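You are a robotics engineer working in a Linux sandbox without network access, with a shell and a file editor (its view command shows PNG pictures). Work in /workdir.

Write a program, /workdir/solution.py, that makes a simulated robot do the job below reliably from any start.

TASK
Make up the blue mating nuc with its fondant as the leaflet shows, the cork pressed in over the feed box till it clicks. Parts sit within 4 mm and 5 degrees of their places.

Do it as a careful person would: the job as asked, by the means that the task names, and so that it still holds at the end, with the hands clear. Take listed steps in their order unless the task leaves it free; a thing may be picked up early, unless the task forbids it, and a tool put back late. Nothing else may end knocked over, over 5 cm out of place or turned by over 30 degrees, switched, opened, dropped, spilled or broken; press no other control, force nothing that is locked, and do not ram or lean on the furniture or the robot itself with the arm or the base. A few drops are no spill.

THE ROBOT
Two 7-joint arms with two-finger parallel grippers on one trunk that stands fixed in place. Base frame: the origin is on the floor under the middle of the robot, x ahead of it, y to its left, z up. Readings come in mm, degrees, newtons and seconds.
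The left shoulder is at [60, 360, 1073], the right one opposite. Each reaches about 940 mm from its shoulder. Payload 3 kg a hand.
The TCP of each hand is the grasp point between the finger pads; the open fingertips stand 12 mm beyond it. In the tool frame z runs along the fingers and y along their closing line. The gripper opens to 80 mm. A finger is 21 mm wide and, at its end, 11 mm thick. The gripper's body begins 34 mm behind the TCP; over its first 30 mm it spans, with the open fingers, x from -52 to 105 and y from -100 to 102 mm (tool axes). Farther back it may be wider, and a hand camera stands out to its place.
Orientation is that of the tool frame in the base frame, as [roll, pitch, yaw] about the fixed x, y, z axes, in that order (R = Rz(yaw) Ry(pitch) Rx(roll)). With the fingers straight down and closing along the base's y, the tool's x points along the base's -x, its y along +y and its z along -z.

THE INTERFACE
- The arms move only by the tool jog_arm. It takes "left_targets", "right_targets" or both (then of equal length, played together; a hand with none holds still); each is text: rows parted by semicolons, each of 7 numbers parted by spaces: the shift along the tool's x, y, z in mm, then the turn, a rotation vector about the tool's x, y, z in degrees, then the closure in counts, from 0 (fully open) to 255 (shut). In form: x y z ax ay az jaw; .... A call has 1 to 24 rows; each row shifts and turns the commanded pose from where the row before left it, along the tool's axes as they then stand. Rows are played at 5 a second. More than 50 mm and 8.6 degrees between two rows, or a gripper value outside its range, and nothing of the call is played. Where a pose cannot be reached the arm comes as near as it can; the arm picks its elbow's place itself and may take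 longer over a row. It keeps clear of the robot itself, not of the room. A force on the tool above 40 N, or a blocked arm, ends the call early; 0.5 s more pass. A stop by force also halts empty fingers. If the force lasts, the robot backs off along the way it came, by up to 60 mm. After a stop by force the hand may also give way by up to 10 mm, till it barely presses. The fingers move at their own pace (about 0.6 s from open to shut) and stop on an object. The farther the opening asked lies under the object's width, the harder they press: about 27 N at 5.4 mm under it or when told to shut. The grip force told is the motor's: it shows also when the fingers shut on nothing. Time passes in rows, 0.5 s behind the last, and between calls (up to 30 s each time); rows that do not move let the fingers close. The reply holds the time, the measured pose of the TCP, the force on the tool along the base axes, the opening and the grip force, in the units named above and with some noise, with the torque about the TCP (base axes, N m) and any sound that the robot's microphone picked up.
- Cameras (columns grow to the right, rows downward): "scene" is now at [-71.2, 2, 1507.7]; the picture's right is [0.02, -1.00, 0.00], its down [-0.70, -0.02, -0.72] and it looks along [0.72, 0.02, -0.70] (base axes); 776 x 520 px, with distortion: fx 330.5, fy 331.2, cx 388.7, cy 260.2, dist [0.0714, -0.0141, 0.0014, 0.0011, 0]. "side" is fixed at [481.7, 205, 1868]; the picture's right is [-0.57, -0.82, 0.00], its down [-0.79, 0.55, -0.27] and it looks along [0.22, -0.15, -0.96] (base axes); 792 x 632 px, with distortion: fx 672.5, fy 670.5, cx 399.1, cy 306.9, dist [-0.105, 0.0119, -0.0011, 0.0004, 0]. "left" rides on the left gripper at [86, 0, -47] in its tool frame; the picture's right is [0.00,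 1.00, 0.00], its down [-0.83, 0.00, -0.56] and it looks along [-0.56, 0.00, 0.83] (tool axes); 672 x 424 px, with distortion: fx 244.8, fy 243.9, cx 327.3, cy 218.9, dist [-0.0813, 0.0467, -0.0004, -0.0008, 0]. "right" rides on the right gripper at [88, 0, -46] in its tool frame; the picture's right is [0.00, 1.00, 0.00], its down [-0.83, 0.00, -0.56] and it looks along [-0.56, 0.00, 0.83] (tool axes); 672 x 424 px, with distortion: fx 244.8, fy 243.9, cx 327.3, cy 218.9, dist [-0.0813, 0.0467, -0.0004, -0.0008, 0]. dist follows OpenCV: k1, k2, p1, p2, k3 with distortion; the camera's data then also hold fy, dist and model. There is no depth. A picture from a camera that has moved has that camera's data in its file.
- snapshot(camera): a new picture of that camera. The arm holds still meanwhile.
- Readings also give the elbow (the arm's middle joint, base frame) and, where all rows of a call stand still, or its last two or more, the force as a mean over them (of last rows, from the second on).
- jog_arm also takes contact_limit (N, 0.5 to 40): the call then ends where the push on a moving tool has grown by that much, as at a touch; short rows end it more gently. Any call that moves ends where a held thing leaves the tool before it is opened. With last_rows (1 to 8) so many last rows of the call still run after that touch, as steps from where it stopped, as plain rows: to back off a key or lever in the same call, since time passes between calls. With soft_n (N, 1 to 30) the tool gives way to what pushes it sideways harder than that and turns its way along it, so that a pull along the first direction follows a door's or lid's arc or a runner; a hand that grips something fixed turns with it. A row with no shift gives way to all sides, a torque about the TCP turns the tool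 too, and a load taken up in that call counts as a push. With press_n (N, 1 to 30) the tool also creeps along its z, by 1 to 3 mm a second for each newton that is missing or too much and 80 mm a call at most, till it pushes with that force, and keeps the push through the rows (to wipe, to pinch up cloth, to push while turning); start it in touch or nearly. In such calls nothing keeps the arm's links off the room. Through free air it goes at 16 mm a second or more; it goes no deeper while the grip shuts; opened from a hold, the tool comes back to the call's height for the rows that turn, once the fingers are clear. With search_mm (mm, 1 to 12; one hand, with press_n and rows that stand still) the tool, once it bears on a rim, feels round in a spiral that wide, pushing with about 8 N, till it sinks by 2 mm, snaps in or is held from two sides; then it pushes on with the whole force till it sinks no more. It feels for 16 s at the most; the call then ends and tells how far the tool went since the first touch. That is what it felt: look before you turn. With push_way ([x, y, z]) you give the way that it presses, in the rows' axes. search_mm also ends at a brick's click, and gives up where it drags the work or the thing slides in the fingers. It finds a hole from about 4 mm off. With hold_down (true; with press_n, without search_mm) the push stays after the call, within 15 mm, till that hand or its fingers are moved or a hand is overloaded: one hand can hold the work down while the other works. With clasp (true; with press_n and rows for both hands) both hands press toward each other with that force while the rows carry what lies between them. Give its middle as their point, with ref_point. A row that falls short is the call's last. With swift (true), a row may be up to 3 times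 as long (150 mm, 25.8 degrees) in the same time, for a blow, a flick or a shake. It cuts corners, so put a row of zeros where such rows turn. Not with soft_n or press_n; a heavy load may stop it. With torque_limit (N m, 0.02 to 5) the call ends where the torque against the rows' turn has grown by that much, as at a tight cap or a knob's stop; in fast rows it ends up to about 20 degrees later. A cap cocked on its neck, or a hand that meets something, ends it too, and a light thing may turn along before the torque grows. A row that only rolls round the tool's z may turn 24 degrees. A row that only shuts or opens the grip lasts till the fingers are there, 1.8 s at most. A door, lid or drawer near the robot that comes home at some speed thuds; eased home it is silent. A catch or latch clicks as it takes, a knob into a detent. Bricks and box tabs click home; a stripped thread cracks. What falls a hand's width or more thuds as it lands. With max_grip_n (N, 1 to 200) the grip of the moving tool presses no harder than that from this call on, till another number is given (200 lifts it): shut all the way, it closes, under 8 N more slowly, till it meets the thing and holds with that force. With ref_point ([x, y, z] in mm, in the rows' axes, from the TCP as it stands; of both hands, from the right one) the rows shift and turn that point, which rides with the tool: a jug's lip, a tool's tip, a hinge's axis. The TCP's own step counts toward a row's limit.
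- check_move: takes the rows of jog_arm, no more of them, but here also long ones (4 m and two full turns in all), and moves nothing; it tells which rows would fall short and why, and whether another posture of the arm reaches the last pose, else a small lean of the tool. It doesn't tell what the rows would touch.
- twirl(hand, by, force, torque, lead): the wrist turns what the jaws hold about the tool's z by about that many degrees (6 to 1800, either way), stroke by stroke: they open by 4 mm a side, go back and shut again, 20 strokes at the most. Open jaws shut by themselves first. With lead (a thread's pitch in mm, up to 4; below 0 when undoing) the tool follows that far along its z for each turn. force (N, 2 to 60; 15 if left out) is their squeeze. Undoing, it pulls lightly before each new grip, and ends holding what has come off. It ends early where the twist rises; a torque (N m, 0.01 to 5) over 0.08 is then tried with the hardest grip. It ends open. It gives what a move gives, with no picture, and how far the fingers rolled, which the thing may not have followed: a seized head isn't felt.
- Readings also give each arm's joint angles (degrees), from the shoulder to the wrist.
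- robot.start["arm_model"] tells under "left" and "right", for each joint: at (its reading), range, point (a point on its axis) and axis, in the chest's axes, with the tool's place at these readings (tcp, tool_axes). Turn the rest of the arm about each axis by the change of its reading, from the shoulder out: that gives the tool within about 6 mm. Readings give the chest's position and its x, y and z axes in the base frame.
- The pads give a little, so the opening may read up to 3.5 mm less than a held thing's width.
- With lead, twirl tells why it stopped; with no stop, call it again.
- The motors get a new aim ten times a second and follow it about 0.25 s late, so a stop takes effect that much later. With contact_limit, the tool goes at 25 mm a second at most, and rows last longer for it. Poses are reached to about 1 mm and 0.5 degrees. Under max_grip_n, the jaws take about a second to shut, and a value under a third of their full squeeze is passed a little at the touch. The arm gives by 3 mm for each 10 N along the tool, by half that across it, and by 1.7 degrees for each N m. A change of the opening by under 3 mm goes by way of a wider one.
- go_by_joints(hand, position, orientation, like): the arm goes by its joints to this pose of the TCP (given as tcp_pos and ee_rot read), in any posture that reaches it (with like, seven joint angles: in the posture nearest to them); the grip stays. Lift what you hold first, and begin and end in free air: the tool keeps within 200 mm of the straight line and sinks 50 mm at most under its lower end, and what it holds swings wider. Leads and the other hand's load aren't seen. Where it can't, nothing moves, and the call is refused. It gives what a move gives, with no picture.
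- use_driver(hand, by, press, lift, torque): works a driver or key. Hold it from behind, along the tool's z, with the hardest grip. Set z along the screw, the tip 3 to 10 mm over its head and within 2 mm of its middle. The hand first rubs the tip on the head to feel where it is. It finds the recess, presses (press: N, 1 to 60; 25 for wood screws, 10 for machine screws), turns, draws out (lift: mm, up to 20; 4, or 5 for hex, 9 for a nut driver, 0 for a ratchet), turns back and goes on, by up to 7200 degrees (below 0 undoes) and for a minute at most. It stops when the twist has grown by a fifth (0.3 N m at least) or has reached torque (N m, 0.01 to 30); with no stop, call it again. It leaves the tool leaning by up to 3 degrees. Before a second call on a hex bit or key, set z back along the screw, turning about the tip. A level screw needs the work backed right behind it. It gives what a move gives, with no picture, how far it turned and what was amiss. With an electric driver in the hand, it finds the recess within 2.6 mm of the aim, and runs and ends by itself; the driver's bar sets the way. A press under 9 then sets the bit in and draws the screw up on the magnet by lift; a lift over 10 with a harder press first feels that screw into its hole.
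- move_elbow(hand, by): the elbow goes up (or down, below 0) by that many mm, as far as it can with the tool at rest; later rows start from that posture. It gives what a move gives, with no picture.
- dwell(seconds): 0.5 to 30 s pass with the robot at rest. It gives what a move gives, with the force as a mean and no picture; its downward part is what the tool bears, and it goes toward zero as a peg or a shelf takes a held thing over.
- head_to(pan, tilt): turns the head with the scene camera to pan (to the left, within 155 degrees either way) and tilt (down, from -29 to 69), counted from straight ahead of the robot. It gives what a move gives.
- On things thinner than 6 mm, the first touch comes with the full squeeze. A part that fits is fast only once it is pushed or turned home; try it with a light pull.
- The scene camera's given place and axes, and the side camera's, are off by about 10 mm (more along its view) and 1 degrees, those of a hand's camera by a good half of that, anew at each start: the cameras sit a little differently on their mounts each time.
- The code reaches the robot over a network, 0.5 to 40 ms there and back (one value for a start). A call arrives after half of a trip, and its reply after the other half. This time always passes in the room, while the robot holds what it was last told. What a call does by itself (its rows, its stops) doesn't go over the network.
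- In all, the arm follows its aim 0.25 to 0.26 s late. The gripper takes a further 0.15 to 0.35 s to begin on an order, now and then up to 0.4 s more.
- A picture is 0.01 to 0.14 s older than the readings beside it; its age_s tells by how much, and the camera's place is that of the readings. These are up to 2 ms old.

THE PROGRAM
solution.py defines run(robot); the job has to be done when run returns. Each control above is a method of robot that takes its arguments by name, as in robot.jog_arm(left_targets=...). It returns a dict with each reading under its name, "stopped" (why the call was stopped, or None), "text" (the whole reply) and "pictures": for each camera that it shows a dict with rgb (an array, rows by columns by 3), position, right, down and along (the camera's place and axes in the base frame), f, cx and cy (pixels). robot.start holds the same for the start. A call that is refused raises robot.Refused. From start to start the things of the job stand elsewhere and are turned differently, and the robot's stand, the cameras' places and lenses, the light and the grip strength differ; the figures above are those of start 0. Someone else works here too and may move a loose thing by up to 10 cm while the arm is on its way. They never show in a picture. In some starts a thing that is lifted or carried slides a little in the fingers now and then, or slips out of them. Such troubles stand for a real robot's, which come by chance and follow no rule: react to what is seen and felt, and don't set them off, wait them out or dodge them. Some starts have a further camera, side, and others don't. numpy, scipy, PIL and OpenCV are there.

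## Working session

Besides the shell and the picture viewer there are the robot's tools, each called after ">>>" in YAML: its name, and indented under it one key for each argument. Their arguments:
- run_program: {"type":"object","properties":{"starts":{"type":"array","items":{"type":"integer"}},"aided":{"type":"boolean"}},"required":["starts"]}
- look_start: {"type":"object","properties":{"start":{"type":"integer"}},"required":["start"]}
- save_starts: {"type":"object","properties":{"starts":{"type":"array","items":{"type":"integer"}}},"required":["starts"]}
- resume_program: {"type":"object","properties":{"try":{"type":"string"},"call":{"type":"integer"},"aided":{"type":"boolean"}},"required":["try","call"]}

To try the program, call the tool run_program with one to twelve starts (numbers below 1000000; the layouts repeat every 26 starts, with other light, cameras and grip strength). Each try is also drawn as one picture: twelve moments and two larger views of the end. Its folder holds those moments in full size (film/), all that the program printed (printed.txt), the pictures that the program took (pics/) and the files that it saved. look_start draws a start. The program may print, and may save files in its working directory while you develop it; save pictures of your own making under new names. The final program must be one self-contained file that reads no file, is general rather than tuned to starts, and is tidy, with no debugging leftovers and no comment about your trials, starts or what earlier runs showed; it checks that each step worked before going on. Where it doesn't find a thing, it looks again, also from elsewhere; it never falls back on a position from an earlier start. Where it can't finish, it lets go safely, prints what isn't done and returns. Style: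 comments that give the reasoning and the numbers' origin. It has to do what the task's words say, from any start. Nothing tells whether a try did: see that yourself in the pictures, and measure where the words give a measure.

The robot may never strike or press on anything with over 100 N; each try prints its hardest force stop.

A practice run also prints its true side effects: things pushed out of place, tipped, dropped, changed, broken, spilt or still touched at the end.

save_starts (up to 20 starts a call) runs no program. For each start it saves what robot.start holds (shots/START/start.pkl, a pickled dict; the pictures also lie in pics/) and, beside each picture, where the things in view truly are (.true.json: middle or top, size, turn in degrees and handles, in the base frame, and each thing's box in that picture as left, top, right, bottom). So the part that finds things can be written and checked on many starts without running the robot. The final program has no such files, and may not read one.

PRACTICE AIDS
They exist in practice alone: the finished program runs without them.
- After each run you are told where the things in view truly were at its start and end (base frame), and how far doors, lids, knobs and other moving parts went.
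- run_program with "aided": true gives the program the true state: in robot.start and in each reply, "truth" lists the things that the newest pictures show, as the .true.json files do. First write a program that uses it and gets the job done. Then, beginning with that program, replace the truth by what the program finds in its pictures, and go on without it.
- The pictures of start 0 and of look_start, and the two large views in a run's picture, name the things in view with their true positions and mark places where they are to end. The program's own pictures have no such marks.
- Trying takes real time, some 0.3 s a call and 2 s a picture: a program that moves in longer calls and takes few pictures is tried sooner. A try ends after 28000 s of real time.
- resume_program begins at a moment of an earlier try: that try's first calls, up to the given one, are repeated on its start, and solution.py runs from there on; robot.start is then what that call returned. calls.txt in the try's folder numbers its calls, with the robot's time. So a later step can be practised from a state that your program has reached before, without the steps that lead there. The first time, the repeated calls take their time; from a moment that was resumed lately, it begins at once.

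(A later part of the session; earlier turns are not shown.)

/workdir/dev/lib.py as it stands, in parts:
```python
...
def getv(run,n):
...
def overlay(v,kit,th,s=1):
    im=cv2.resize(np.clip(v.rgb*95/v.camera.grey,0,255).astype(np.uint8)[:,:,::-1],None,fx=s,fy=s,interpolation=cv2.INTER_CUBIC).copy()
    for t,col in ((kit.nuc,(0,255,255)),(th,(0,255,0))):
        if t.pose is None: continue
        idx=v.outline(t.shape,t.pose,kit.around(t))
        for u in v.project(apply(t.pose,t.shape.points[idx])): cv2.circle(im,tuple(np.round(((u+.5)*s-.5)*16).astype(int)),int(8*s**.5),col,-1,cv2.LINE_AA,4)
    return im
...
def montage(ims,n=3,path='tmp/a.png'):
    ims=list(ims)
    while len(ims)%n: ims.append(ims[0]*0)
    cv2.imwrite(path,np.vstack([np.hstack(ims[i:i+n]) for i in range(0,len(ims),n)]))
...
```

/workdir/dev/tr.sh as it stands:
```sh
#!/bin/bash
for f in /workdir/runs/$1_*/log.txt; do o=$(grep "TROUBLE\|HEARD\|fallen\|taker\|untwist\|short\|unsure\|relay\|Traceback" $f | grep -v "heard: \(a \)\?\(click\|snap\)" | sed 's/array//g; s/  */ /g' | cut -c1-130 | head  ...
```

>>> run_program:
  starts: [165,166,167,168,169,170,171,172,173,175,176,177]

```text
start 165: the program ran to its end; ended at 642 s after 407 calls; force stops 0; side effects: none; picture: runs/036_start165/film.png
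truly, at the start (base frame, mm): mating nuc middle [660.0, 92.0, 800.0], turned -90.0 degrees; comb frame middle [648.0, 413.0, 811.0], turned -96.0 degrees; comb frame middle [643.0, 369.0, 811.0], turned -96.0 degrees; comb frame middle [637.0, 324.0, 811.0], turned -96.0 degrees; comb frame middle [632.0, 279.0, 811.0], turned -96.0 degrees; entrance gate middle [808.0, 146.0, 801.0], turned -82.0 degrees; queen excluder middle [816.0, 91.0, 799.0], turned -82.0 degrees; vent screen middle [823.0, 36.0, 780.0], turned -82.0 degrees; feed box middle [622.0, -142.0, 790.0], turned 166.0 degrees; fondant block middle [629.0, -271.0, 783.0], turned -22.0 degrees; fondant block middle [706.0, -185.0, 783.0], turned 88.0 degrees; inner cover middle [845.0, -176.0, 750.0], turned -87.0 degrees; nuc roof middle [847.0, 338.0, 769.0], turned -98.0 degrees; cork middle [554.0, 28.0, 750.0], turned -87.0 degrees; frame stand middle [640.0, 346.0, 796.0], turned -96.0 degrees
truly, at the end (base frame, mm): mating nuc middle [660.0, 92.0, 800.0], turned -90.0 degrees; comb frame middle [659.0, 134.0, 812.0], turned 90.0 degrees; comb frame middle [660.0, 167.0, 812.0], turned 90.0 degrees; comb frame middle [660.0, 101.0, 812.0], turned -90.0 degrees; comb frame middle [659.0, 68.0, 812.0], turned -90.0 degrees; entrance gate middle [660.0, 194.0, 803.0], turned -90.0 degrees; queen excluder middle [659.0, 47.0, 805.0], turned -90.0 degrees; vent screen middle [659.0, -34.0, 824.0], turned -90.0 degrees; feed box middle [660.0, 9.0, 802.0], turned -90.0 degrees; fondant block middle [637.0, 11.0, 799.0], turned 90.0 degrees; fondant block middle [685.0, 12.0, 799.0], turned 90.0 degrees; inner cover middle [660.0, 79.0, 870.0], turned -90.0 degrees; nuc roof middle [659.0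, 80.0, 880.0], turned -90.0 degrees; cork middle [660.0, 9.0, 869.0], turned 172.0 degrees; comb honey pack middle [655.0, 770.0, 749.0], turned -85.0 degrees; brown gift box right inner wall middle [690.0, 903.0, 741.0], turned to -0.0 degrees (shut 90.0, open 0.0)
truly, parts that move: brown gift box right inner wall turns from 90 (shut) to 0 (open) degrees: -0 at the start, -0 to -0 on the way, -0 at the end
The nuc is made up.

start 166: the program ran to its end; ended at 866 s after 453 calls; force stops 0; side effects: none; picture: runs/036_start166/film.png
truly, at the start (base frame, mm): mating nuc middle [655.0, 115.0, 800.0], turned -93.0 degrees; comb frame middle [661.0, 439.0, 811.0], turned -96.0 degrees; comb frame middle [656.0, 394.0, 811.0], turned -96.0 degrees; comb frame middle [651.0, 350.0, 811.0], turned -96.0 degrees; comb frame middle [647.0, 305.0, 811.0], turned -96.0 degrees; entrance gate middle [832.0, 116.0, 801.0], turned -65.0 degrees; queen excluder middle [855.0, 66.0, 799.0], turned -65.0 degrees; vent screen middle [879.0, 16.0, 780.0], turned -65.0 degrees; feed box middle [634.0, -163.0, 790.0], turned -89.0 degrees; fondant block middle [768.0, -366.0, 783.0], turned 121.0 degrees; fondant block middle [591.0, -379.0, 783.0], turned 17.0 degrees; inner cover middle [814.0, -190.0, 750.0], turned -89.0 degrees; nuc roof middle [847.0, 344.0, 769.0], turned -89.0 degrees; cork middle [636.0, -305.0, 750.0], turned 47.0 degrees; comb honey pack middle [655.0, 770.0, 749.0], turned -85.0 degrees
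truly, at the end (base frame, mm): mating nuc middle [655.0, 115.0, 800.0], turned -93.0 degrees; comb frame middle [656.0, 124.0, 812.0], turned 87.0 degrees; comb frame middle [660.0, 189.0, 812.0], turned -93.0 degrees; comb frame middle [658.0, 157.0, 812.0], turned 87.0 degrees; comb frame middle [654.0, 91.0, 812.0], turned -92.0 degrees; entrance gate middle [661.0, 217.0, 803.0], turned 87.0 degrees; queen excluder middle [652.0, 71.0, 805.0], turned 87.0 degrees; vent screen middle [649.0, -11.0, 824.0], turned -93.0 degrees; feed box middle [651.0, 34.0, 802.0], turned -92.0 degrees; fondant block middle [628.0, 36.0, 799.0], turned -93.0 degrees; fondant block middle [675.0, 34.0, 799.0], turned 88.0 degrees; inner cover middle [654.0, 104.0, 870.0], turned -93.0 degrees; nuc roof middle [654.0, 103.0, 880.0], turned -93.0 degrees; cork middle [651.0, 34.0, 869.0], turned 114.0 degrees; comb honey pack middle [655.0, 770.0, 749.0], turned -85.0 degrees; brown gift box right inner wall middle [690.0, 903.0, 741.0], turned to -0.0 degrees (shut 90.0, open 0.0)
truly, parts that move: brown gift box right inner wall turns from 90 (shut) to 0 (open) degrees: -0 at the start, -0 to -0 on the way, -0 at the end
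The nuc is made up.

start 167: the program ran to its end; ended at 694 s after 434 calls; force stops 0; side effects: none; picture: runs/036_start167/film.png
truly, at the start (base frame, mm): mating nuc middle [629.0, -67.0, 800.0], turned -88.0 degrees; comb frame middle [630.0, 281.0, 811.0], turned -82.0 degrees; comb frame middle [636.0, 236.0, 811.0], turned -82.0 degrees; comb frame middle [643.0, 192.0, 811.0], turned -82.0 degrees; comb frame middle [649.0, 147.0, 811.0], turned -82.0 degrees; entrance gate middle [800.0, -45.0, 801.0], turned -95.0 degrees; queen excluder middle [795.0, -100.0, 799.0], turned -95.0 degrees; vent screen middle [790.0, -155.0, 780.0], turned -95.0 degrees; feed box middle [649.0, -268.0, 790.0], turned -91.0 degrees; fondant block middle [680.0, -360.0, 783.0], turned -28.0 degrees; fondant block middle [571.0, -414.0, 783.0], turned 118.0 degrees; inner cover middle [860.0, -398.0, 750.0], turned 62.0 degrees; nuc roof middle [833.0, 233.0, 769.0], turned -90.0 degrees; cork middle [667.0, -456.0, 750.0], turned 127.0 degrees; frame stand middle [640.0, 214.0, 796.0], turned -82.0 degrees; slotted block middle [795.0, -102.0, 753.0], turned -95.0 degrees
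truly, at the end (base frame, mm): mating nuc middle [630.0, -66.0, 800.0], turned -88.0 degrees; comb frame middle [631.0, -89.0, 812.0], turned 92.0 degrees; comb frame middle [629.0, -57.0, 812.0], turned 91.0 degrees; comb frame middle [628.0, 10.0, 812.0], turned 91.0 degrees; comb frame middle [629.0, -23.0, 812.0], turned -88.0 degrees; entrance gate middle [627.0, 36.0, 803.0], turned 92.0 degrees; queen excluder middle [631.0, -110.0, 805.0], turned -88.0 degrees; vent screen middle [632.0, -192.0, 824.0], turned 92.0 degrees; feed box middle [631.0, -147.0, 802.0], turned -89.0 degrees; fondant block middle [656.0, -146.0, 799.0], turned 91.0 degrees; fondant block middle [609.0, -147.0, 799.0], turned -88.0 degrees; inner cover middle [631.0, -78.0, 870.0], turned -88.0 degrees; nuc roof middle [631.0, -79.0, 880.0], turned -88.0 degrees; cork middle [633.0, -148.0, 869.0], turned 42.0 degrees; comb honey pack middle [655.0, 620.0, 749.0], turned -85.0 degrees; brown gift box right inner wall middle [690.0, 753.0, 741.0], turned to -0.0 degrees (shut 90.0, open 0.0)
truly, parts that move: brown gift box right inner wall turns from 90 (shut) to 0 (open) degrees: -0 at the start, -0 to -0 on the way, -0 at the end
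The nuc is made up.

start 168: the program ran to its end; ended at 628 s after 369 calls; force stops 0; side effects: none; picture: runs/036_start168/film.png
truly, at the start (base frame, mm): mating nuc middle [641.0, 37.0, 800.0], turned -88.0 degrees; comb frame middle [640.0, 366.0, 811.0], turned -87.0 degrees; comb frame middle [643.0, 321.0, 811.0], turned -87.0 degrees; comb frame middle [645.0, 276.0, 811.0], turned -87.0 degrees; comb frame middle [648.0, 231.0, 811.0], turned -87.0 degrees; entrance gate middle [789.0, 95.0, 801.0], turned -84.0 degrees; queen excluder middle [795.0, 40.0, 799.0], turned -84.0 degrees; vent screen middle [800.0, -16.0, 780.0], turned -84.0 degrees; feed box middle [643.0, -172.0, 790.0], turned 77.0 degrees; fondant block middle [623.0, -383.0, 783.0], turned 81.0 degrees; fondant block middle [751.0, -261.0, 783.0], turned 71.0 degrees; inner cover middle [883.0, -213.0, 750.0], turned -93.0 degrees; nuc roof middle [862.0, 323.0, 769.0], turned -92.0 degrees; cork middle [760.0, -132.0, 750.0], turned 39.0 degrees; frame stand middle [644.0, 298.0, 796.0], turned -87.0 degrees
truly, at the end (base frame, mm): mating nuc middle [641.0, 37.0, 800.0], turned -87.0 degrees; comb frame middle [638.0, 112.0, 812.0], turned -87.0 degrees; comb frame middle [643.0, 14.0, 812.0], turned 93.0 degrees; comb frame middle [641.0, 46.0, 812.0], turned 93.0 degrees; comb frame middle [640.0, 79.0, 812.0], turned 92.0 degrees; entrance gate middle [636.0, 139.0, 803.0], turned 93.0 degrees; queen excluder middle [643.0, -7.0, 805.0], turned -87.0 degrees; vent screen middle [646.0, -89.0, 824.0], turned -87.0 degrees; feed box middle [645.0, -46.0, 802.0], turned 92.0 degrees; fondant block middle [621.0, -46.0, 799.0], turned 92.0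 degrees; fondant block middle [669.0, -42.0, 799.0], turned 93.0 degrees; inner cover middle [641.0, 26.0, 870.0], turned -88.0 degrees; nuc roof middle [640.0, 25.0, 880.0], turned -88.0 degrees; cork middle [644.0, -44.0, 869.0], turned -89.0 degrees; comb honey pack middle [655.0, 720.0, 749.0], turned -85.0 degrees; brown gift box right inner wall middle [690.0, 853.0, 741.0], turned to -0.0 degrees (shut 90.0, open 0.0)
truly, parts that move: brown gift box right inner wall turns from 90 (shut) to 0 (open) degrees: -0 at the start, -0 to -0 on the way, -0 at the end
The nuc is made up.

start 169: the program ran to its end; ended at 448 s after 163 calls; force stops 0; side effects: nuc feed box on the floor; picture: runs/036_start169/film.png
truly, at the start (base frame, mm): mating nuc middle [659.0, 56.0, 800.0], turned -87.0 degrees; comb frame middle [625.0, 372.0, 811.0], turned -87.0 degrees; comb frame middle [628.0, 327.0, 811.0], turned -87.0 degrees; comb frame middle [630.0, 282.0, 811.0], turned -87.0 degrees; comb frame middle [633.0, 237.0, 811.0], turned -87.0 degrees; entrance gate middle [816.0, 82.0, 801.0], turned -95.0 degrees; queen excluder middle [812.0, 27.0, 799.0], turned -95.0 degrees; vent screen middle [807.0, -28.0, 780.0], turned -95.0 degrees; feed box middle [608.0, -164.0, 790.0], turned 31.0 degrees; fondant block middle [630.0, -345.0, 783.0], turned -16.0 degrees; fondant block middle [714.0, -228.0, 783.0], turned -63.0 degrees; inner cover middle [863.0, -238.0, 750.0], turned -102.0 degrees; nuc roof middle [852.0, 292.0, 769.0], turned -95.0 degrees; cork middle [730.0, -355.0, 750.0], turned 75.0 degrees; frame stand middle [629.0, 305.0, 796.0], turned -87.0 degrees; slotted block middle [811.0, 25.0, 753.0], turned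 -95.0 degrees
truly, at the end (base frame, mm): mating nuc middle [659.0, 56.0, 800.0], turned -87.0 degrees; comb frame middle [625.0, 372.0, 811.0], turned -87.0 degrees; comb frame middle [628.0, 327.0, 811.0], turned -87.0 degrees; comb frame middle [630.0, 282.0, 811.0], turned -87.0 degrees; comb frame middle [633.0, 237.0, 811.0], turned -87.0 degrees; entrance gate middle [654.0, 159.0, 803.0], turned 93.0 degrees; queen excluder middle [662.0, 12.0, 805.0], turned -87.0 degrees; vent screen middle [667.0, -70.0, 824.0], turned -87.0 degrees; feed box middle [516.0, 714.0, 34.0], turned -129.0 degrees; fondant block middle [630.0, -345.0, 783.0], turned -16.0 degrees; fondant block middle [714.0, -228.0, 783.0], turned -63.0 degrees; inner cover middle [863.0, -238.0, 750.0], turned -102.0 degrees; nuc roof middle [852.0, 292.0, 769.0], turned -95.0 degrees; cork middle [730.0, -355.0, 750.0], turned 75.0 degrees; comb honey pack middle [655.0, 720.0, 749.0], turned -85.0 degrees; brown gift box right inner wall middle [690.0, 853.0, 741.0], turned to -0.0 degrees (shut 90.0, open 0.0)
truly, parts that move: brown gift box right inner wall turns from 90 (shut) to 0 (open) degrees: -0 at the start, -0 to -0 on the way, -0 at the end
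Stopped: the feed box has fallen and is not to be seen.
Not in place: roof, inner cover, comb frame, comb frame, comb frame, comb frame, feed box, fondant block, fondant block, cork.

start 170: the program ran to its end; ended at 774 s after 441 calls; force stops 0; side effects: none; picture: runs/036_start170/film.png
truly, at the start (base frame, mm): mating nuc middle [633.0, -73.0, 800.0], turned -89.0 degrees; comb frame middle [644.0, 283.0, 811.0], turned -97.0 degrees; comb frame middle [639.0, 238.0, 811.0], turned -97.0 degrees; comb frame middle [634.0, 194.0, 811.0], turned -97.0 degrees; comb frame middle [629.0, 149.0, 811.0], turned -97.0 degrees; entrance gate middle [845.0, -27.0, 801.0], turned -113.0 degrees; queen excluder middle [823.0, -78.0, 799.0], turned -113.0 degrees; vent screen middle [802.0, -130.0, 780.0], turned -113.0 degrees; feed box middle [609.0, -301.0, 790.0], turned -140.0 degrees; fondant block middle [570.0, -512.0, 783.0], turned 13.0 degrees; fondant block middle [778.0, -526.0, 783.0], turned 157.0 degrees; inner cover middle [833.0, -330.0, 750.0], turned -94.0 degrees; nuc roof middle [846.0, 315.0, 769.0], turned 76.0 degrees; cork middle [644.0, -476.0, 750.0], turned 81.0 degrees; frame stand middle [637.0, 216.0, 796.0], turned -97.0 degrees
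truly, at the end (base frame, mm): mating nuc middle [633.0, -73.0, 800.0], turned -88.0 degrees; comb frame middle [633.0, -96.0, 812.0], turned -88.0 degrees; comb frame middle [633.0, -65.0, 812.0], turned -88.0 degrees; comb frame middle [632.0, 2.0, 812.0], turned 92.0 degrees; comb frame middle [631.0, -31.0, 812.0], turned -88.0 degrees; entrance gate middle [630.0, 28.0, 803.0], turned -88.0 degrees; queen excluder middle [634.0, -118.0, 805.0], turned -88.0 degrees; vent screen middle [638.0, -199.0, 824.0], turned -89.0 degrees; feed box middle [637.0, -156.0, 802.0], turned 92.0 degrees; fondant block middle [660.0, -153.0, 799.0], turned 91.0 degrees; fondant block middle [612.0, -156.0, 799.0], turned -88.0 degrees; inner cover middle [634.0, -85.0, 870.0], turned -88.0 degrees; nuc roof middle [634.0, -85.0, 880.0], turned 92.0 degrees; comb honey pack middle [655.0, 620.0, 749.0], turned -85.0 degrees; brown gift box right inner wall middle [690.0, 753.0, 741.0], turned to -0.0 degrees (shut 90.0, open 0.0); brown gift box right wall top middle [690.0, 784.0, 741.0], turned to -0.0 degrees (shut 90.0, open 0.0)
truly, parts that move: brown gift box right inner wall turns from 90 (shut) to 0 (open) degrees: -0 at the start, -0 to -0 on the way, -0 at the end; brown gift box right wall top turns from 90 (shut) to 0 (open) degrees: -0 at the start, -0 to -0 on the way, -0 at the end
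The nuc is made up.

start 171: the program ran to its end; ended at 622 s after 394 calls; force stops 0; side effects: none; picture: runs/036_start171/film.png
truly, at the start (base frame, mm): mating nuc middle [646.0, 91.0, 800.0], turned -88.0 degrees; comb frame middle [647.0, 462.0, 811.0], turned -96.0 degrees; comb frame middle [642.0, 417.0, 811.0], turned -96.0 degrees; comb frame middle [637.0, 372.0, 811.0], turned -96.0 degrees; comb frame middle [632.0, 327.0, 811.0], turned -96.0 degrees; entrance gate middle [821.0, 130.0, 801.0], turned -83.0 degrees; queen excluder middle [827.0, 75.0, 799.0], turned -83.0 degrees; vent screen middle [834.0, 20.0, 780.0], turned -83.0 degrees; feed box middle [617.0, -117.0, 790.0], turned -95.0 degrees; fondant block middle [590.0, -209.0, 783.0], turned -178.0 degrees; fondant block middle [668.0, -282.0, 783.0], turned 179.0 degrees; inner cover middle [820.0, -218.0, 750.0], turned -105.0 degrees; nuc roof middle [841.0, 370.0, 769.0], turned -87.0 degrees; cork middle [598.0, -327.0, 750.0], turned 167.0 degrees; frame stand middle [640.0, 394.0, 796.0], turned -96.0 degrees
truly, at the end (base frame, mm): mating nuc middle [647.0, 90.0, 800.0], turned -88.0 degrees; comb frame middle [647.0, 99.0, 812.0], turned 92.0 degrees; comb frame middle [646.0, 133.0, 812.0], turned -88.0 degrees; comb frame middle [646.0, 166.0, 812.0], turned -88.0 degrees; comb frame middle [648.0, 67.0, 812.0], turned 92.0 degrees; entrance gate middle [644.0, 193.0, 803.0], turned -88.0 degrees; queen excluder middle [650.0, 46.0, 805.0], turned -88.0 degrees; vent screen middle [651.0, -36.0, 824.0], turned -88.0 degrees; feed box middle [650.0, 8.0, 802.0], turned 92.0 degrees; fondant block middle [674.0, 10.0, 799.0], turned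 92.0 degrees; fondant block middle [625.0, 8.0, 799.0], turned -88.0 degrees; inner cover middle [648.0, 78.0, 870.0], turned -88.0 degrees; nuc roof middle [649.0, 79.0, 880.0], turned -88.0 degrees; cork middle [650.0, 9.0, 869.0], turned -21.0 degrees; comb honey pack middle [655.0, 770.0, 749.0], turned -85.0 degrees; frame stand middle [640.0, 394.0, 796.0], turned -96.0 degrees
The nuc is made up.

start 172: the program ran to its end; ended at 709 s after 437 calls; force stops 0; side effects: none; picture: runs/036_start172/film.png
truly, at the start (base frame, mm): mating nuc middle [649.0, 66.0, 800.0], turned -89.0 degrees; comb frame middle [657.0, 423.0, 811.0], turned -88.0 degrees; comb frame middle [659.0, 378.0, 811.0], turned -88.0 degrees; comb frame middle [660.0, 333.0, 811.0], turned -88.0 degrees; comb frame middle [662.0, 288.0, 811.0], turned -88.0 degrees; entrance gate middle [827.0, 95.0, 801.0], turned -86.0 degrees; queen excluder middle [831.0, 40.0, 799.0], turned -86.0 degrees; vent screen middle [835.0, -16.0, 780.0], turned -86.0 degrees; feed box middle [597.0, -184.0, 790.0], turned -97.0 degrees; fondant block middle [599.0, -287.0, 783.0], turned -41.0 degrees; fondant block middle [705.0, -183.0, 783.0], turned 64.0 degrees; inner cover middle [839.0, -257.0, 750.0], turned -87.0 degrees; nuc roof middle [838.0, 291.0, 769.0], turned -88.0 degrees; cork middle [719.0, -338.0, 750.0], turned -145.0 degrees; frame stand middle [660.0, 356.0, 796.0], turned -88.0 degrees
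truly, at the end (base frame, mm): mating nuc middle [648.0, 66.0, 800.0], turned -90.0 degrees; comb frame middle [648.0, 108.0, 812.0], turned 91.0 degrees; comb frame middle [649.0, 140.0, 812.0], turned 90.0 degrees; comb frame middle [649.0, 74.0, 812.0], turned 90.0 degrees; comb frame middle [649.0, 42.0, 812.0], turned -90.0 degrees; entrance gate middle [647.0, 168.0, 803.0], turned 90.0 degrees; queen excluder middle [649.0, 21.0, 805.0], turned -90.0 degrees; vent screen middle [650.0, -60.0, 824.0], turned 91.0 degrees; feed box middle [649.0, -16.0, 802.0], turned 91.0 degrees; fondant block middle [674.0, -14.0, 799.0], turned 91.0 degrees; fondant block middle [627.0, -14.0, 799.0], turned 91.0 degrees; inner cover middle [649.0, 54.0, 870.0], turned -90.0 degrees; nuc roof middle [648.0, 52.0, 880.0], turned -90.0 degrees; cork middle [649.0, -16.0, 869.0], turned -165.0 degrees; comb honey pack middle [655.0, 720.0, 749.0], turned -85.0 degrees; brown gift box right inner wall middle [690.0, 853.0, 741.0], turned to -0.0 degrees (shut 90.0, open 0.0)
truly, parts that move: brown gift box right inner wall turns from 90 (shut) to 0 (open) degrees: -0 at the start, -0 to -0 on the way, -0 at the end
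The nuc is made up.

start 173: the program ran to its end; ended at 631 s after 356 calls; force stops 0; side effects: none; picture: runs/036_start173/film.png
truly, at the start (base frame, mm): mating nuc middle [628.0, 28.0, 800.0], turned -80.0 degrees; comb frame middle [643.0, 379.0, 811.0], turned -96.0 degrees; comb frame middle [638.0, 334.0, 811.0], turned -96.0 degrees; comb frame middle [633.0, 290.0, 811.0], turned -96.0 degrees; comb frame middle [628.0, 245.0, 811.0], turned -96.0 degrees; entrance gate middle [811.0, 70.0, 801.0], turned -101.0 degrees; queen excluder middle [800.0, 16.0, 799.0], turned -101.0 degrees; vent screen middle [789.0, -38.0, 780.0], turned -101.0 degrees; feed box middle [665.0, -197.0, 790.0], turned -100.0 degrees; fondant block middle [693.0, -308.0, 783.0], turned -101.0 degrees; fondant block middle [783.0, -420.0, 783.0], turned 169.0 degrees; inner cover middle [836.0, -222.0, 750.0], turned -88.0 degrees; nuc roof middle [826.0, 274.0, 769.0], turned -94.0 degrees; cork middle [686.0, -428.0, 750.0], turned 38.0 degrees; frame stand middle [635.0, 312.0, 796.0], turned -96.0 degrees; slotted block middle [800.0, 14.0, 753.0], turned -101.0 degrees
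truly, at the end (base frame, mm): mating nuc middle [628.0, 28.0, 800.0], turned -80.0 degrees; comb frame middle [615.0, 102.0, 812.0], turned 100.0 degrees; comb frame middle [620.0, 69.0, 812.0], turned 100.0 degrees; comb frame middle [633.0, 4.0, 812.0], turned 100.0 degrees; comb frame middle [626.0, 37.0, 812.0], turned -80.0 degrees; entrance gate middle [610.0, 129.0, 803.0], turned 100.0 degrees; queen excluder middle [635.0, -16.0, 805.0], turned 100.0 degrees; vent screen middle [650.0, -96.0, 824.0], turned 100.0 degrees; feed box middle [642.0, -51.0, 802.0], turned 100.0 degrees; fondant block middle [618.0, -56.0, 799.0], turned -79.0 degrees; fondant block middle [665.0, -47.0, 799.0], turned -79.0 degrees; inner cover middle [630.0, 16.0, 870.0], turned -80.0 degrees; nuc roof middle [630.0, 16.0, 880.0], turned -80.0 degrees; cork middle [643.0, -53.0, 869.0], turned -82.0 degrees; comb honey pack middle [655.0, 720.0, 749.0], turned -85.0 degrees; brown gift box right inner wall middle [690.0, 853.0, 741.0], turned to -0.0 degrees (shut 90.0, open 0.0)
truly, parts that move: brown gift box right inner wall turns from 90 (shut) to 0 (open) degrees: -0 at the start, -0 to -0 on the way, -0 at the end
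The nuc is made up.

start 175: the program ran to its end; ended at 678 s after 423 calls; force stops 0; side effects: none; picture: runs/036_start175/film.png
truly, at the start (base frame, mm): mating nuc middle [661.0, 53.0, 800.0], turned -88.0 degrees; comb frame middle [650.0, 416.0, 811.0], turned -100.0 degrees; comb frame middle [643.0, 372.0, 811.0], turned -100.0 degrees; comb frame middle [635.0, 328.0, 811.0], turned -100.0 degrees; comb frame middle [627.0, 283.0, 811.0], turned -100.0 degrees; entrance gate middle [819.0, 60.0, 801.0], turned -89.0 degrees; queen excluder middle [821.0, 5.0, 799.0], turned -89.0 degrees; vent screen middle [822.0, -51.0, 780.0], turned -89.0 degrees; feed box middle [615.0, -162.0, 790.0], turned -104.0 degrees; fondant block middle [661.0, -257.0, 783.0], turned 14.0 degrees; fondant block middle [675.0, -383.0, 783.0], turned -28.0 degrees; inner cover middle [823.0, -273.0, 750.0], turned -92.0 degrees; nuc roof middle [844.0, 259.0, 769.0], turned -88.0 degrees; cork middle [597.0, -352.0, 750.0], turned 78.0 degrees; frame stand middle [639.0, 350.0, 796.0], turned -100.0 degrees; slotted block middle [821.0, 3.0, 753.0], turned -89.0 degrees
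truly, at the end (base frame, mm): mating nuc middle [661.0, 53.0, 800.0], turned -87.0 degrees; comb frame middle [659.0, 95.0, 812.0], turned -87.0 degrees; comb frame middle [656.0, 128.0, 812.0], turned -87.0 degrees; comb frame middle [660.0, 61.0, 812.0], turned -87.0 degrees; comb frame middle [662.0, 29.0, 812.0], turned 93.0 degrees; entrance gate middle [655.0, 155.0, 803.0], turned 93.0 degrees; queen excluder middle [663.0, 8.0, 805.0], turned -87.0 degrees; vent screen middle [667.0, -73.0, 824.0], turned -87.0 degrees; feed box middle [665.0, -30.0, 802.0], turned -87.0 degrees; fondant block middle [640.0, -30.0, 799.0], turned 93.0 degrees; fondant block middle [688.0, -27.0, 799.0], turned 93.0 degrees; inner cover middle [662.0, 40.0, 870.0], turned -87.0 degrees; nuc roof middle [662.0, 40.0, 880.0], turned -87.0 degrees; cork middle [665.0, -29.0, 869.0], turned 41.0 degrees; comb honey pack middle [655.0, 720.0, 749.0], turned -85.0 degrees; brown gift box right inner wall middle [690.0, 853.0, 741.0], turned to -0.0 degrees (shut 90.0, open 0.0)
truly, parts that move: brown gift box right inner wall turns from 90 (shut) to 0 (open) degrees: -0 at the start, -0 to -0 on the way, -0 at the end
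The nuc is made up.

start 176: the program ran to its end; ended at 692 s after 436 calls; force stops 0; side effects: none; picture: runs/036_start176/film.png
truly, at the start (base frame, mm): mating nuc middle [658.0, 20.0, 800.0], turned -89.0 degrees; comb frame middle [644.0, 341.0, 811.0], turned -83.0 degrees; comb frame middle [649.0, 296.0, 811.0], turned -83.0 degrees; comb frame middle [654.0, 251.0, 811.0], turned -83.0 degrees; comb frame middle [659.0, 207.0, 811.0], turned -83.0 degrees; entrance gate middle [803.0, 81.0, 801.0], turned -64.0 degrees; queen excluder middle [827.0, 31.0, 799.0], turned -64.0 degrees; vent screen middle [852.0, -19.0, 780.0], turned -64.0 degrees; feed box middle [610.0, -238.0, 790.0], turned -4.0 degrees; fondant block middle [600.0, -361.0, 783.0], turned 169.0 degrees; fondant block middle [737.0, -235.0, 783.0], turned 15.0 degrees; inner cover middle [875.0, -222.0, 750.0], turned -81.0 degrees; nuc roof middle [849.0, 328.0, 769.0], turned -88.0 degrees; cork middle [718.0, -422.0, 750.0], turned 120.0 degrees; frame stand middle [652.0, 274.0, 796.0], turned -83.0 degrees
truly, at the end (base frame, mm): mating nuc middle [658.0, 18.0, 800.0], turned -89.0 degrees; comb frame middle [658.0, 60.0, 812.0], turned 91.0 degrees; comb frame middle [658.0, 27.0, 812.0], turned -89.0 degrees; comb frame middle [658.0, -6.0, 812.0], turned 91.0 degrees; comb frame middle [657.0, 93.0, 812.0], turned -88.0 degrees; entrance gate middle [656.0, 119.0, 803.0], turned -89.0 degrees; queen excluder middle [660.0, -27.0, 805.0], turned -89.0 degrees; vent screen middle [660.0, -109.0, 824.0], turned -89.0 degrees; feed box middle [661.0, -64.0, 802.0], turned 91.0 degrees; fondant block middle [683.0, -63.0, 799.0], turned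 -89.0 degrees; fondant block middle [637.0, -63.0, 799.0], turned 91.0 degrees; inner cover middle [659.0, 7.0, 870.0], turned -89.0 degrees; nuc roof middle [658.0, 6.0, 880.0], turned -89.0 degrees; cork middle [660.0, -63.0, 869.0], turned -9.0 degrees; comb honey pack middle [655.0, 720.0, 749.0], turned -85.0 degrees; brown gift box right inner wall middle [690.0, 853.0, 741.0], turned to -0.0 degrees (shut 90.0, open 0.0)
truly, parts that move: brown gift box right inner wall turns from 90 (shut) to 0 (open) degrees: -0 at the start, -0 to -0 on the way, -0 at the end
The nuc is made up.

start 177: the program ran to its end; ended at 700 s after 437 calls; force stops 0; side effects: none; picture: runs/036_start177/film.png
truly, at the start (base frame, mm): mating nuc middle [650.0, 62.0, 800.0], turned -94.0 degrees; comb frame middle [629.0, 421.0, 811.0], turned -76.0 degrees; comb frame middle [640.0, 378.0, 811.0], turned -76.0 degrees; comb frame middle [650.0, 334.0, 811.0], turned -76.0 degrees; comb frame middle [661.0, 290.0, 811.0], turned -76.0 degrees; entrance gate middle [816.0, 77.0, 801.0], turned -67.0 degrees; queen excluder middle [837.0, 26.0, 799.0], turned -67.0 degrees; vent screen middle [859.0, -25.0, 780.0], turned -67.0 degrees; feed box middle [619.0, -175.0, 790.0], turned -167.0 degrees; fondant block middle [735.0, -422.0, 783.0], turned 165.0 degrees; fondant block middle [716.0, -215.0, 783.0], turned -114.0 degrees; inner cover middle [832.0, -234.0, 750.0], turned -90.0 degrees; nuc roof middle [839.0, 292.0, 769.0], turned -90.0 degrees; cork middle [606.0, -307.0, 750.0], turned 24.0 degrees; frame stand middle [645.0, 356.0, 796.0], turned -76.0 degrees
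truly, at the end (base frame, mm): mating nuc middle [649.0, 62.0, 800.0], turned -94.0 degrees; comb frame middle [654.0, 137.0, 812.0], turned -94.0 degrees; comb frame middle [652.0, 103.0, 812.0], turned -94.0 degrees; comb frame middle [650.0, 70.0, 812.0], turned 86.0 degrees; comb frame middle [648.0, 38.0, 812.0], turned -94.0 degrees; entrance gate middle [656.0, 164.0, 803.0], turned 86.0 degrees; queen excluder middle [647.0, 17.0, 805.0], turned -94.0 degrees; vent screen middle [641.0, -64.0, 824.0], turned -93.0 degrees; feed box middle [643.0, -21.0, 802.0], turned -94.0 degrees; fondant block middle [666.0, -20.0, 799.0], turned -93.0 degrees; fondant block middle [621.0, -18.0, 799.0], turned -94.0 degrees; inner cover middle [648.0, 50.0, 870.0], turned -94.0 degrees; nuc roof middle [648.0, 49.0, 880.0], turned -94.0 degrees; cork middle [643.0, -20.0, 869.0], turned 39.0 degrees; comb honey pack middle [655.0, 720.0, 749.0], turned -85.0 degrees; brown gift box right inner wall middle [690.0, 853.0, 741.0], turned to -0.0 degrees (shut 90.0, open 0.0)
truly, parts that move: brown gift box right inner wall turns from 90 (shut) to 0 (open) degrees: -0 at the start, -0 to -0 on the way, -0 at the end
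The nuc is made up.
```

```bash
cd /workdir; dev/tr.sh 036
```

```text
== /workdir/runs/036_start166/log.txt
TROUBLE inner cover it did not come up t 501.4
 fallen (([ 812.8, -190. , 749.7]), ([ -0.6, 0.8, 100. ])) 0.86
 fallen (([ 812.5, -189.6, 750.5]), ([ -0.1, 0.2, 100. ])) 0.92
TROUBLE inner cover it did not come up t 575.8
 fallen (([ 808.9, -191.3, 749.7]), ([ -0.4, 0.1, 100. ])) 0.86
 fallen (([ 808.3, -190.7, 750.3]), ([ -0.5, -0. , 100. ])) 0.91
TROUBLE inner cover the inner cover is not where it was t 665.8
 unsure 0.0
TROUBLE inner cover the inner cover is not to be seen at its seat t 691.3
 fallen (([651.1, 22. , 871.4]), ([ 0.2, 0. , 100. ])) 0.81
 fallen (([651.2, 22.1, 870.6]), ([ 0.1, 0.1, 100. ])) 0.88
== /workdir/runs/036_start167/log.txt
TROUBLE cork the cork is not where it was t 555.8
== /workdir/runs/036_start169/log.txt
 HEARD 254.3 ['heard: thud, thud'] thud, thud
TROUBLE feed box the part slipped out t 254.3
 fallen False 0.0
 fallen (([ 955.7, -203.6, 795.1]), ([-84.4, -22.8, -48.5])) 0.0
 fallen False 0.0
 fallen False 0.0
 fallen False 0.0
== /workdir/runs/036_start170/log.txt
TROUBLE queen excluder the fingers met something t 182.7
 HEARD 431.4 ['heard: thud'] thud
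TROUBLE comb frame the part slipped out t 431.4
 fallen (([622.2, 180.2, 780. ]), ([-10.3, 2.9, -99.4])) 0.78
 fallen (([683.4, 216.9, 866.4]), ([-99.6, -0.1, -8.9])) 0.98
 taker right [ 665.2 -5.2 1090.8 40.8 -19.4 14.3] price 14.3
 taker right [ 664.5 -3.8 1089.4 40.7 -19.1 14.4] price 14.3
 untwist 540.8 [ -1. -13. 1. 129. 0. 64. -0.]
TROUBLE comb frame the comb frame is not where it was t 602.5
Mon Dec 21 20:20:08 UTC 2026
```

```bash
cd /workdir; sed -n '/^STEP inner/,/^STEP cork/p' runs/036_start166/log.txt | grep -v "^  at\|fits\|found\|elbow" | sed 's/array//g; s/  */ /g' | cut -c1-150 | head -60; echo; sed -n '/^STEP feed/,/TROUBLE/p' runs/036_start169/log.txt | cut -c1-170; grep pressed runs/036_start170/log.txt
```

```text
STEP inner cover t 490.9
 plan right [ 747.8 -190.8 759. 0. 0. 90.7] open 26 price 0.0
 [v49]
 see inner cover [-0.2 -0.2 -0.1] 0.99
 [v50]
 see inner cover [-0.6 0. -0.1] 0.92
 grip 9.5 10 25.7 [0.0, 0.5, 0.3]
TROUBLE inner cover it did not come up t 501.4
 [v51]
 fallen (([ 812.8, -190. , 749.7]), ([ -0.6, 0.8, 100. ])) 0.86
 fallen (([ 812.5, -189.6, 750.5]), ([ -0.1, 0.2, 100. ])) 0.92
 [v52]
 plan right [ 746.5 -188.4 758.8 -0.1 4.9 89.8] open 26 price 0.5
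 [v53]
 [v54]
 grip 9.9 10 26.1 [0.2, -0.4, -0.2]
TROUBLE inner cover it did not come up t 575.8
 [v55]
 fallen (([ 808.9, -191.3, 749.7]), ([ -0.4, 0.1, 100. ])) 0.86
 fallen (([ 808.3, -190.7, 750.3]), ([ -0.5, -0. , 100. ])) 0.91
 [v56]
 plan right [ 742.3 -192.2 758.7 0. -5.3 90.3] open 26 price 0.5
 [v57]
 [v58]
 grip 9.9 10 25.7 [-0.2, 0.3, -0.4]
 held [ 4.9 -0.2 0.1 -0.1 -1.9 0.3] 0.5
 see nuc [-0. -0.6 -0.2] 0.94
 [v59]
 STOP right row 3 (right hand): the force on the tool changed by as muc [588.6 110.6 879.9] goal [588.4 109.4 876.2] [1.4, -1.2, -2.1]
 down 0.0 [-0.5 -0. 0.5] [1.4, -1.2, -2.1] 9.9
 placed [-2.1 0. 0.1 -0.2 0.2 0.1] 0.55
 [v60]
 [v61]
 see inner cover [ 1.2 0.3 -0.2] 0.36
TROUBLE inner cover the inner cover is not where it was t 665.8
 [v62]
 unsure 0.0
 placed [ 254.8 182.2 -120. 0.1 -0. -179.6] 0.0
 [v63]
TROUBLE inner cover the inner cover is not to be seen at its seat t 691.3
 [v64]
 fallen (([651.1, 22. , 871.4]), ([ 0.2, 0. , 100. ])) 0.81
 fallen (([651.2, 22.1, 870.6]), ([ 0.1, 0.1, 100. ])) 0.88
 [v65]
 plan left [717.2 19.1 879.2 0.1 -0.1 -92.6] open 26 price 0.9
 [v66]
 [v67]
 grip 9.5 10 26.1 [-0.2, -1.3, -0.4]
 held [-0.5 0.2 1. -0.2 -0.1 0.1] 0.91
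 see nuc [-0. 0.6 0.1] 0.97
 [v68]
 STOP left row 3 (left hand): the force on the tool changed by as much [719.7 100.1 880. ] goal [720.2 99.6 878.6] [-0.1, -0.1, 0.5]
 down 0.0 [ 0.2 -0.5 -0.5] [-0.1, -0.1, 0.5] 9.5
 placed [ 0.1 -0.5 0. 0.1 0. -0.3] 0.98
 [v69]
STEP cork t 778.7
STEP inner cover t 821.9
 placed [-0.4 -0.2 -0.2 -0.3 0.1 -0.3] 0.98
 [v75]
STEP roof t 821.9

STEP feed box t 229.0
 plan right [ 608.2 -163.6  832.     0.     0.   121.5] open 80 price 7.1
  at left 236.9 [ 620.  660. 1060.    0.    0.  -90.] [  -2.   18.  -30.   99.   10.   66. -124.]
  at right 239.0 [ 608. -164.  987.    0.    0.  122.] [  28.   11.   -9.  118.    2.   51. -103.]
   [v18]
  see feed box [ 0.1 -0.7 -0.8] 0.98
   [v19]
  see feed box [-0.1  0.1 -0. ] 0.87
  settle 4 [ 0.1 -0.1 -0.1] [0.2 0.  0.2]
 grip 67.8 68 30.7 [1.2, -0.2, 0.4]
  HEARD 254.3 ['heard: thud, thud'] thud, thud
  STOP right row 9 (right hand): the held thing left the tool [ 622.7 -129.5  989. ] goal [664.1 -25.3 972. ] [0.3, -0.3, -0.1]
TROUBLE feed box the part slipped out t 254.3
  pressed -1.0 [-6.4, -2.4, 16.8] 1
```

View /workdir/runs/036_start169/film.png

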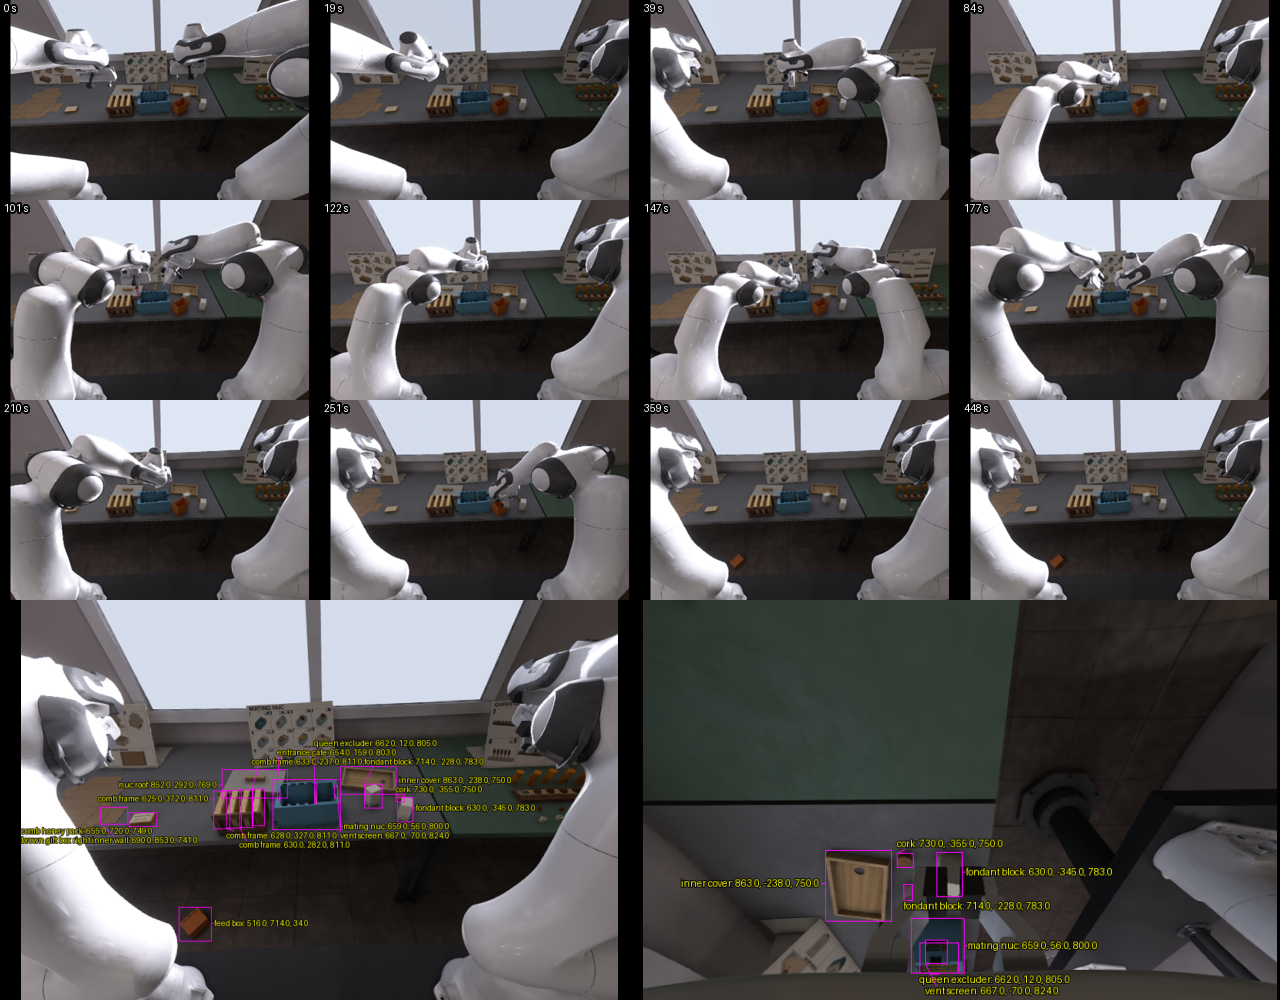

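```bash
cd /workdir; cat dev/lib.py | head -50; cat dev/v.py
```

```text
# usage: v.py run_dir n [n...]  -> tmp/a.png with overlays
exec(open('dev/t_load.py').read())
for f in ['p1_geom','p2_parts','p3_vision','p4_robot','p5_find','p5b_fallen','p6_plan']: exec(open(f'dev/{f}.py').read())
def getv(run,n):
    D,P,k,*B=pickle.load(open((glob.glob(f'runs/{run}*/v{int(n):03d}_*.pkl')+glob.glob(f'runs/{run}*/v{int(n):02d}_*.pkl'))[0],'rb'));V=[]
    for d in D:
        v=View.__new__(View);v.__dict__.update(d);v.rgb=v.rgb.astype(np.float32);c=Camera();c.__dict__.update(d['camera']);v.camera=c;V.append(v)
    kit=Kit()
    if int(run[:3])<=20: kit.things[10],kit.things[11]=kit.things[11],kit.things[10]
    for t,p in zip(kit.things,P): t.pose=p
    if B:
        for t,b in zip(kit.things,B[0]): t.base=None if b is None else kit.things[b]
    th=kit.things[k]
    if int(run[:3])<=20: kit.things[10],kit.things[11]=kit.things[11],kit.things[10]
    return V,kit,th
def overlay(v,kit,th,s=1):
    im=cv2.resize(np.clip(v.rgb*95/v.camera.grey,0,255).astype(np.uint8)[:,:,::-1],None,fx=s,fy=s,interpolation=cv2.INTER_CUBIC).copy()
    for t,col in ((kit.nuc,(0,255,255)),(th,(0,255,0))):
        if t.pose is None: continue
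        idx=v.outline(t.shape,t.pose,kit.around(t))
        for u in v.project(apply(t.pose,t.shape.points[idx])): cv2.circle(im,tuple(np.round(((u+.5)*s-.5)*16).astype(int)),int(8*s**.5),col,-1,cv2.LINE_AA,4)
    return im
def crop(v,kit,th,s=5,w=60,dots=True):
    c=v.project(apply(th.pose,th.shape.middle)).astype(int)
    im=overlay(v,kit,th,s) if dots else cv2.resize(np.clip(v.rgb*95/v.camera.grey,0,255).astype(np.uint8)[:,:,::-1],None,fx=s,fy=s,interpolation=cv2.INTER_CUBIC)
    im=cv2.copyMakeBorder(im,w*s,w*s,w*s,w*s,0)
    return im[c[1]*s:(c[1]+2*w)*s,c[0]*s:(c[0]+2*w)*s]
def montage(ims,n=3,path='tmp/a.png'):
    ims=list(ims)
    while len(ims)%n: ims.append(ims[0]*0)
    cv2.imwrite(path,np.vstack([np.hstack(ims[i:i+n]) for i in range(0,len(ims),n)]))
log=lambda *a: None
# usage: v.py run_dir n [n...]  -> tmp/a.png with overlays
exec(open('dev/t_load.py').read())
for f in ['p1_geom','p2_parts','p3_vision','p4_robot','p5_find','p6_plan']: exec(open(f'dev/{f}.py').read())
def getv(run,n):
    D,P,k,*B=pickle.load(open((glob.glob(f'runs/{run}*/v{int(n):03d}_*.pkl')+glob.glob(f'runs/{run}*/v{int(n):02d}_*.pkl'))[0],'rb'));V=[]
    for d in D:
        v=View.__new__(View);v.__dict__.update(d);v.rgb=v.rgb.astype(np.float32);c=Camera();c.__dict__.update(d['camera']);v.camera=c;V.append(v)
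    kit=Kit()
    for t,p in zip(kit.things,P): t.pose=p
    if B:
        for t,b in zip(kit.things,B[0]): t.base=None if b is None else kit.things[b]
    return V,kit,kit.things[k]
def overlay(v,kit,th,s=1):
    im=cv2.resize(np.clip(v.rgb*95/v.camera.grey,0,255).astype(np.uint8)[:,:,::-1],None,fx=s,fy=s,interpolation=cv2.INTER_CUBIC).copy()
    for t,col in ((kit.nuc,(0,255,255)),(th,(0,255,0))):
        if t.pose is None: continue
        idx=v.outline(t.shape,t.pose,kit.around(t))
        for u in v.project(apply(t.pose,t.shape.points[idx])): cv2.circle(im,tuple(np.round(((u+.5)*s-.5)*16).astype(int)),int(8*s**.5),col,-1,cv2.LINE_AA,4)
    return im
if __name__=='__main__':
    ims=[]
    for n in sys.argv[2:]:
        V,kit,th=getv(sys.argv[1],n); ims+=[overlay(v,kit,th) for v in V]
    if len(ims)%2: ims.append(ims[0]*0)
    cv2.imwrite('tmp/a.png',np.vstack([np.hstack(ims[i:i+2]) for i in range(0,len(ims),2)]))
```

```bash
cd /workdir; export OMP_NUM_THREADS=1; python3 - <<'EOF'
exec(open('dev/lib.py').read())
ims=[]
for n in (57,58,59,60):
    V,kit,th=getv('036_start166',n); ims+=[cv2.resize(overlay(v,kit,th),None,fx=.75,fy=.75,interpolation=cv2.INTER_AREA) for v in V]
montage(ims,3)
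EOF
```

```text
(no output)
```

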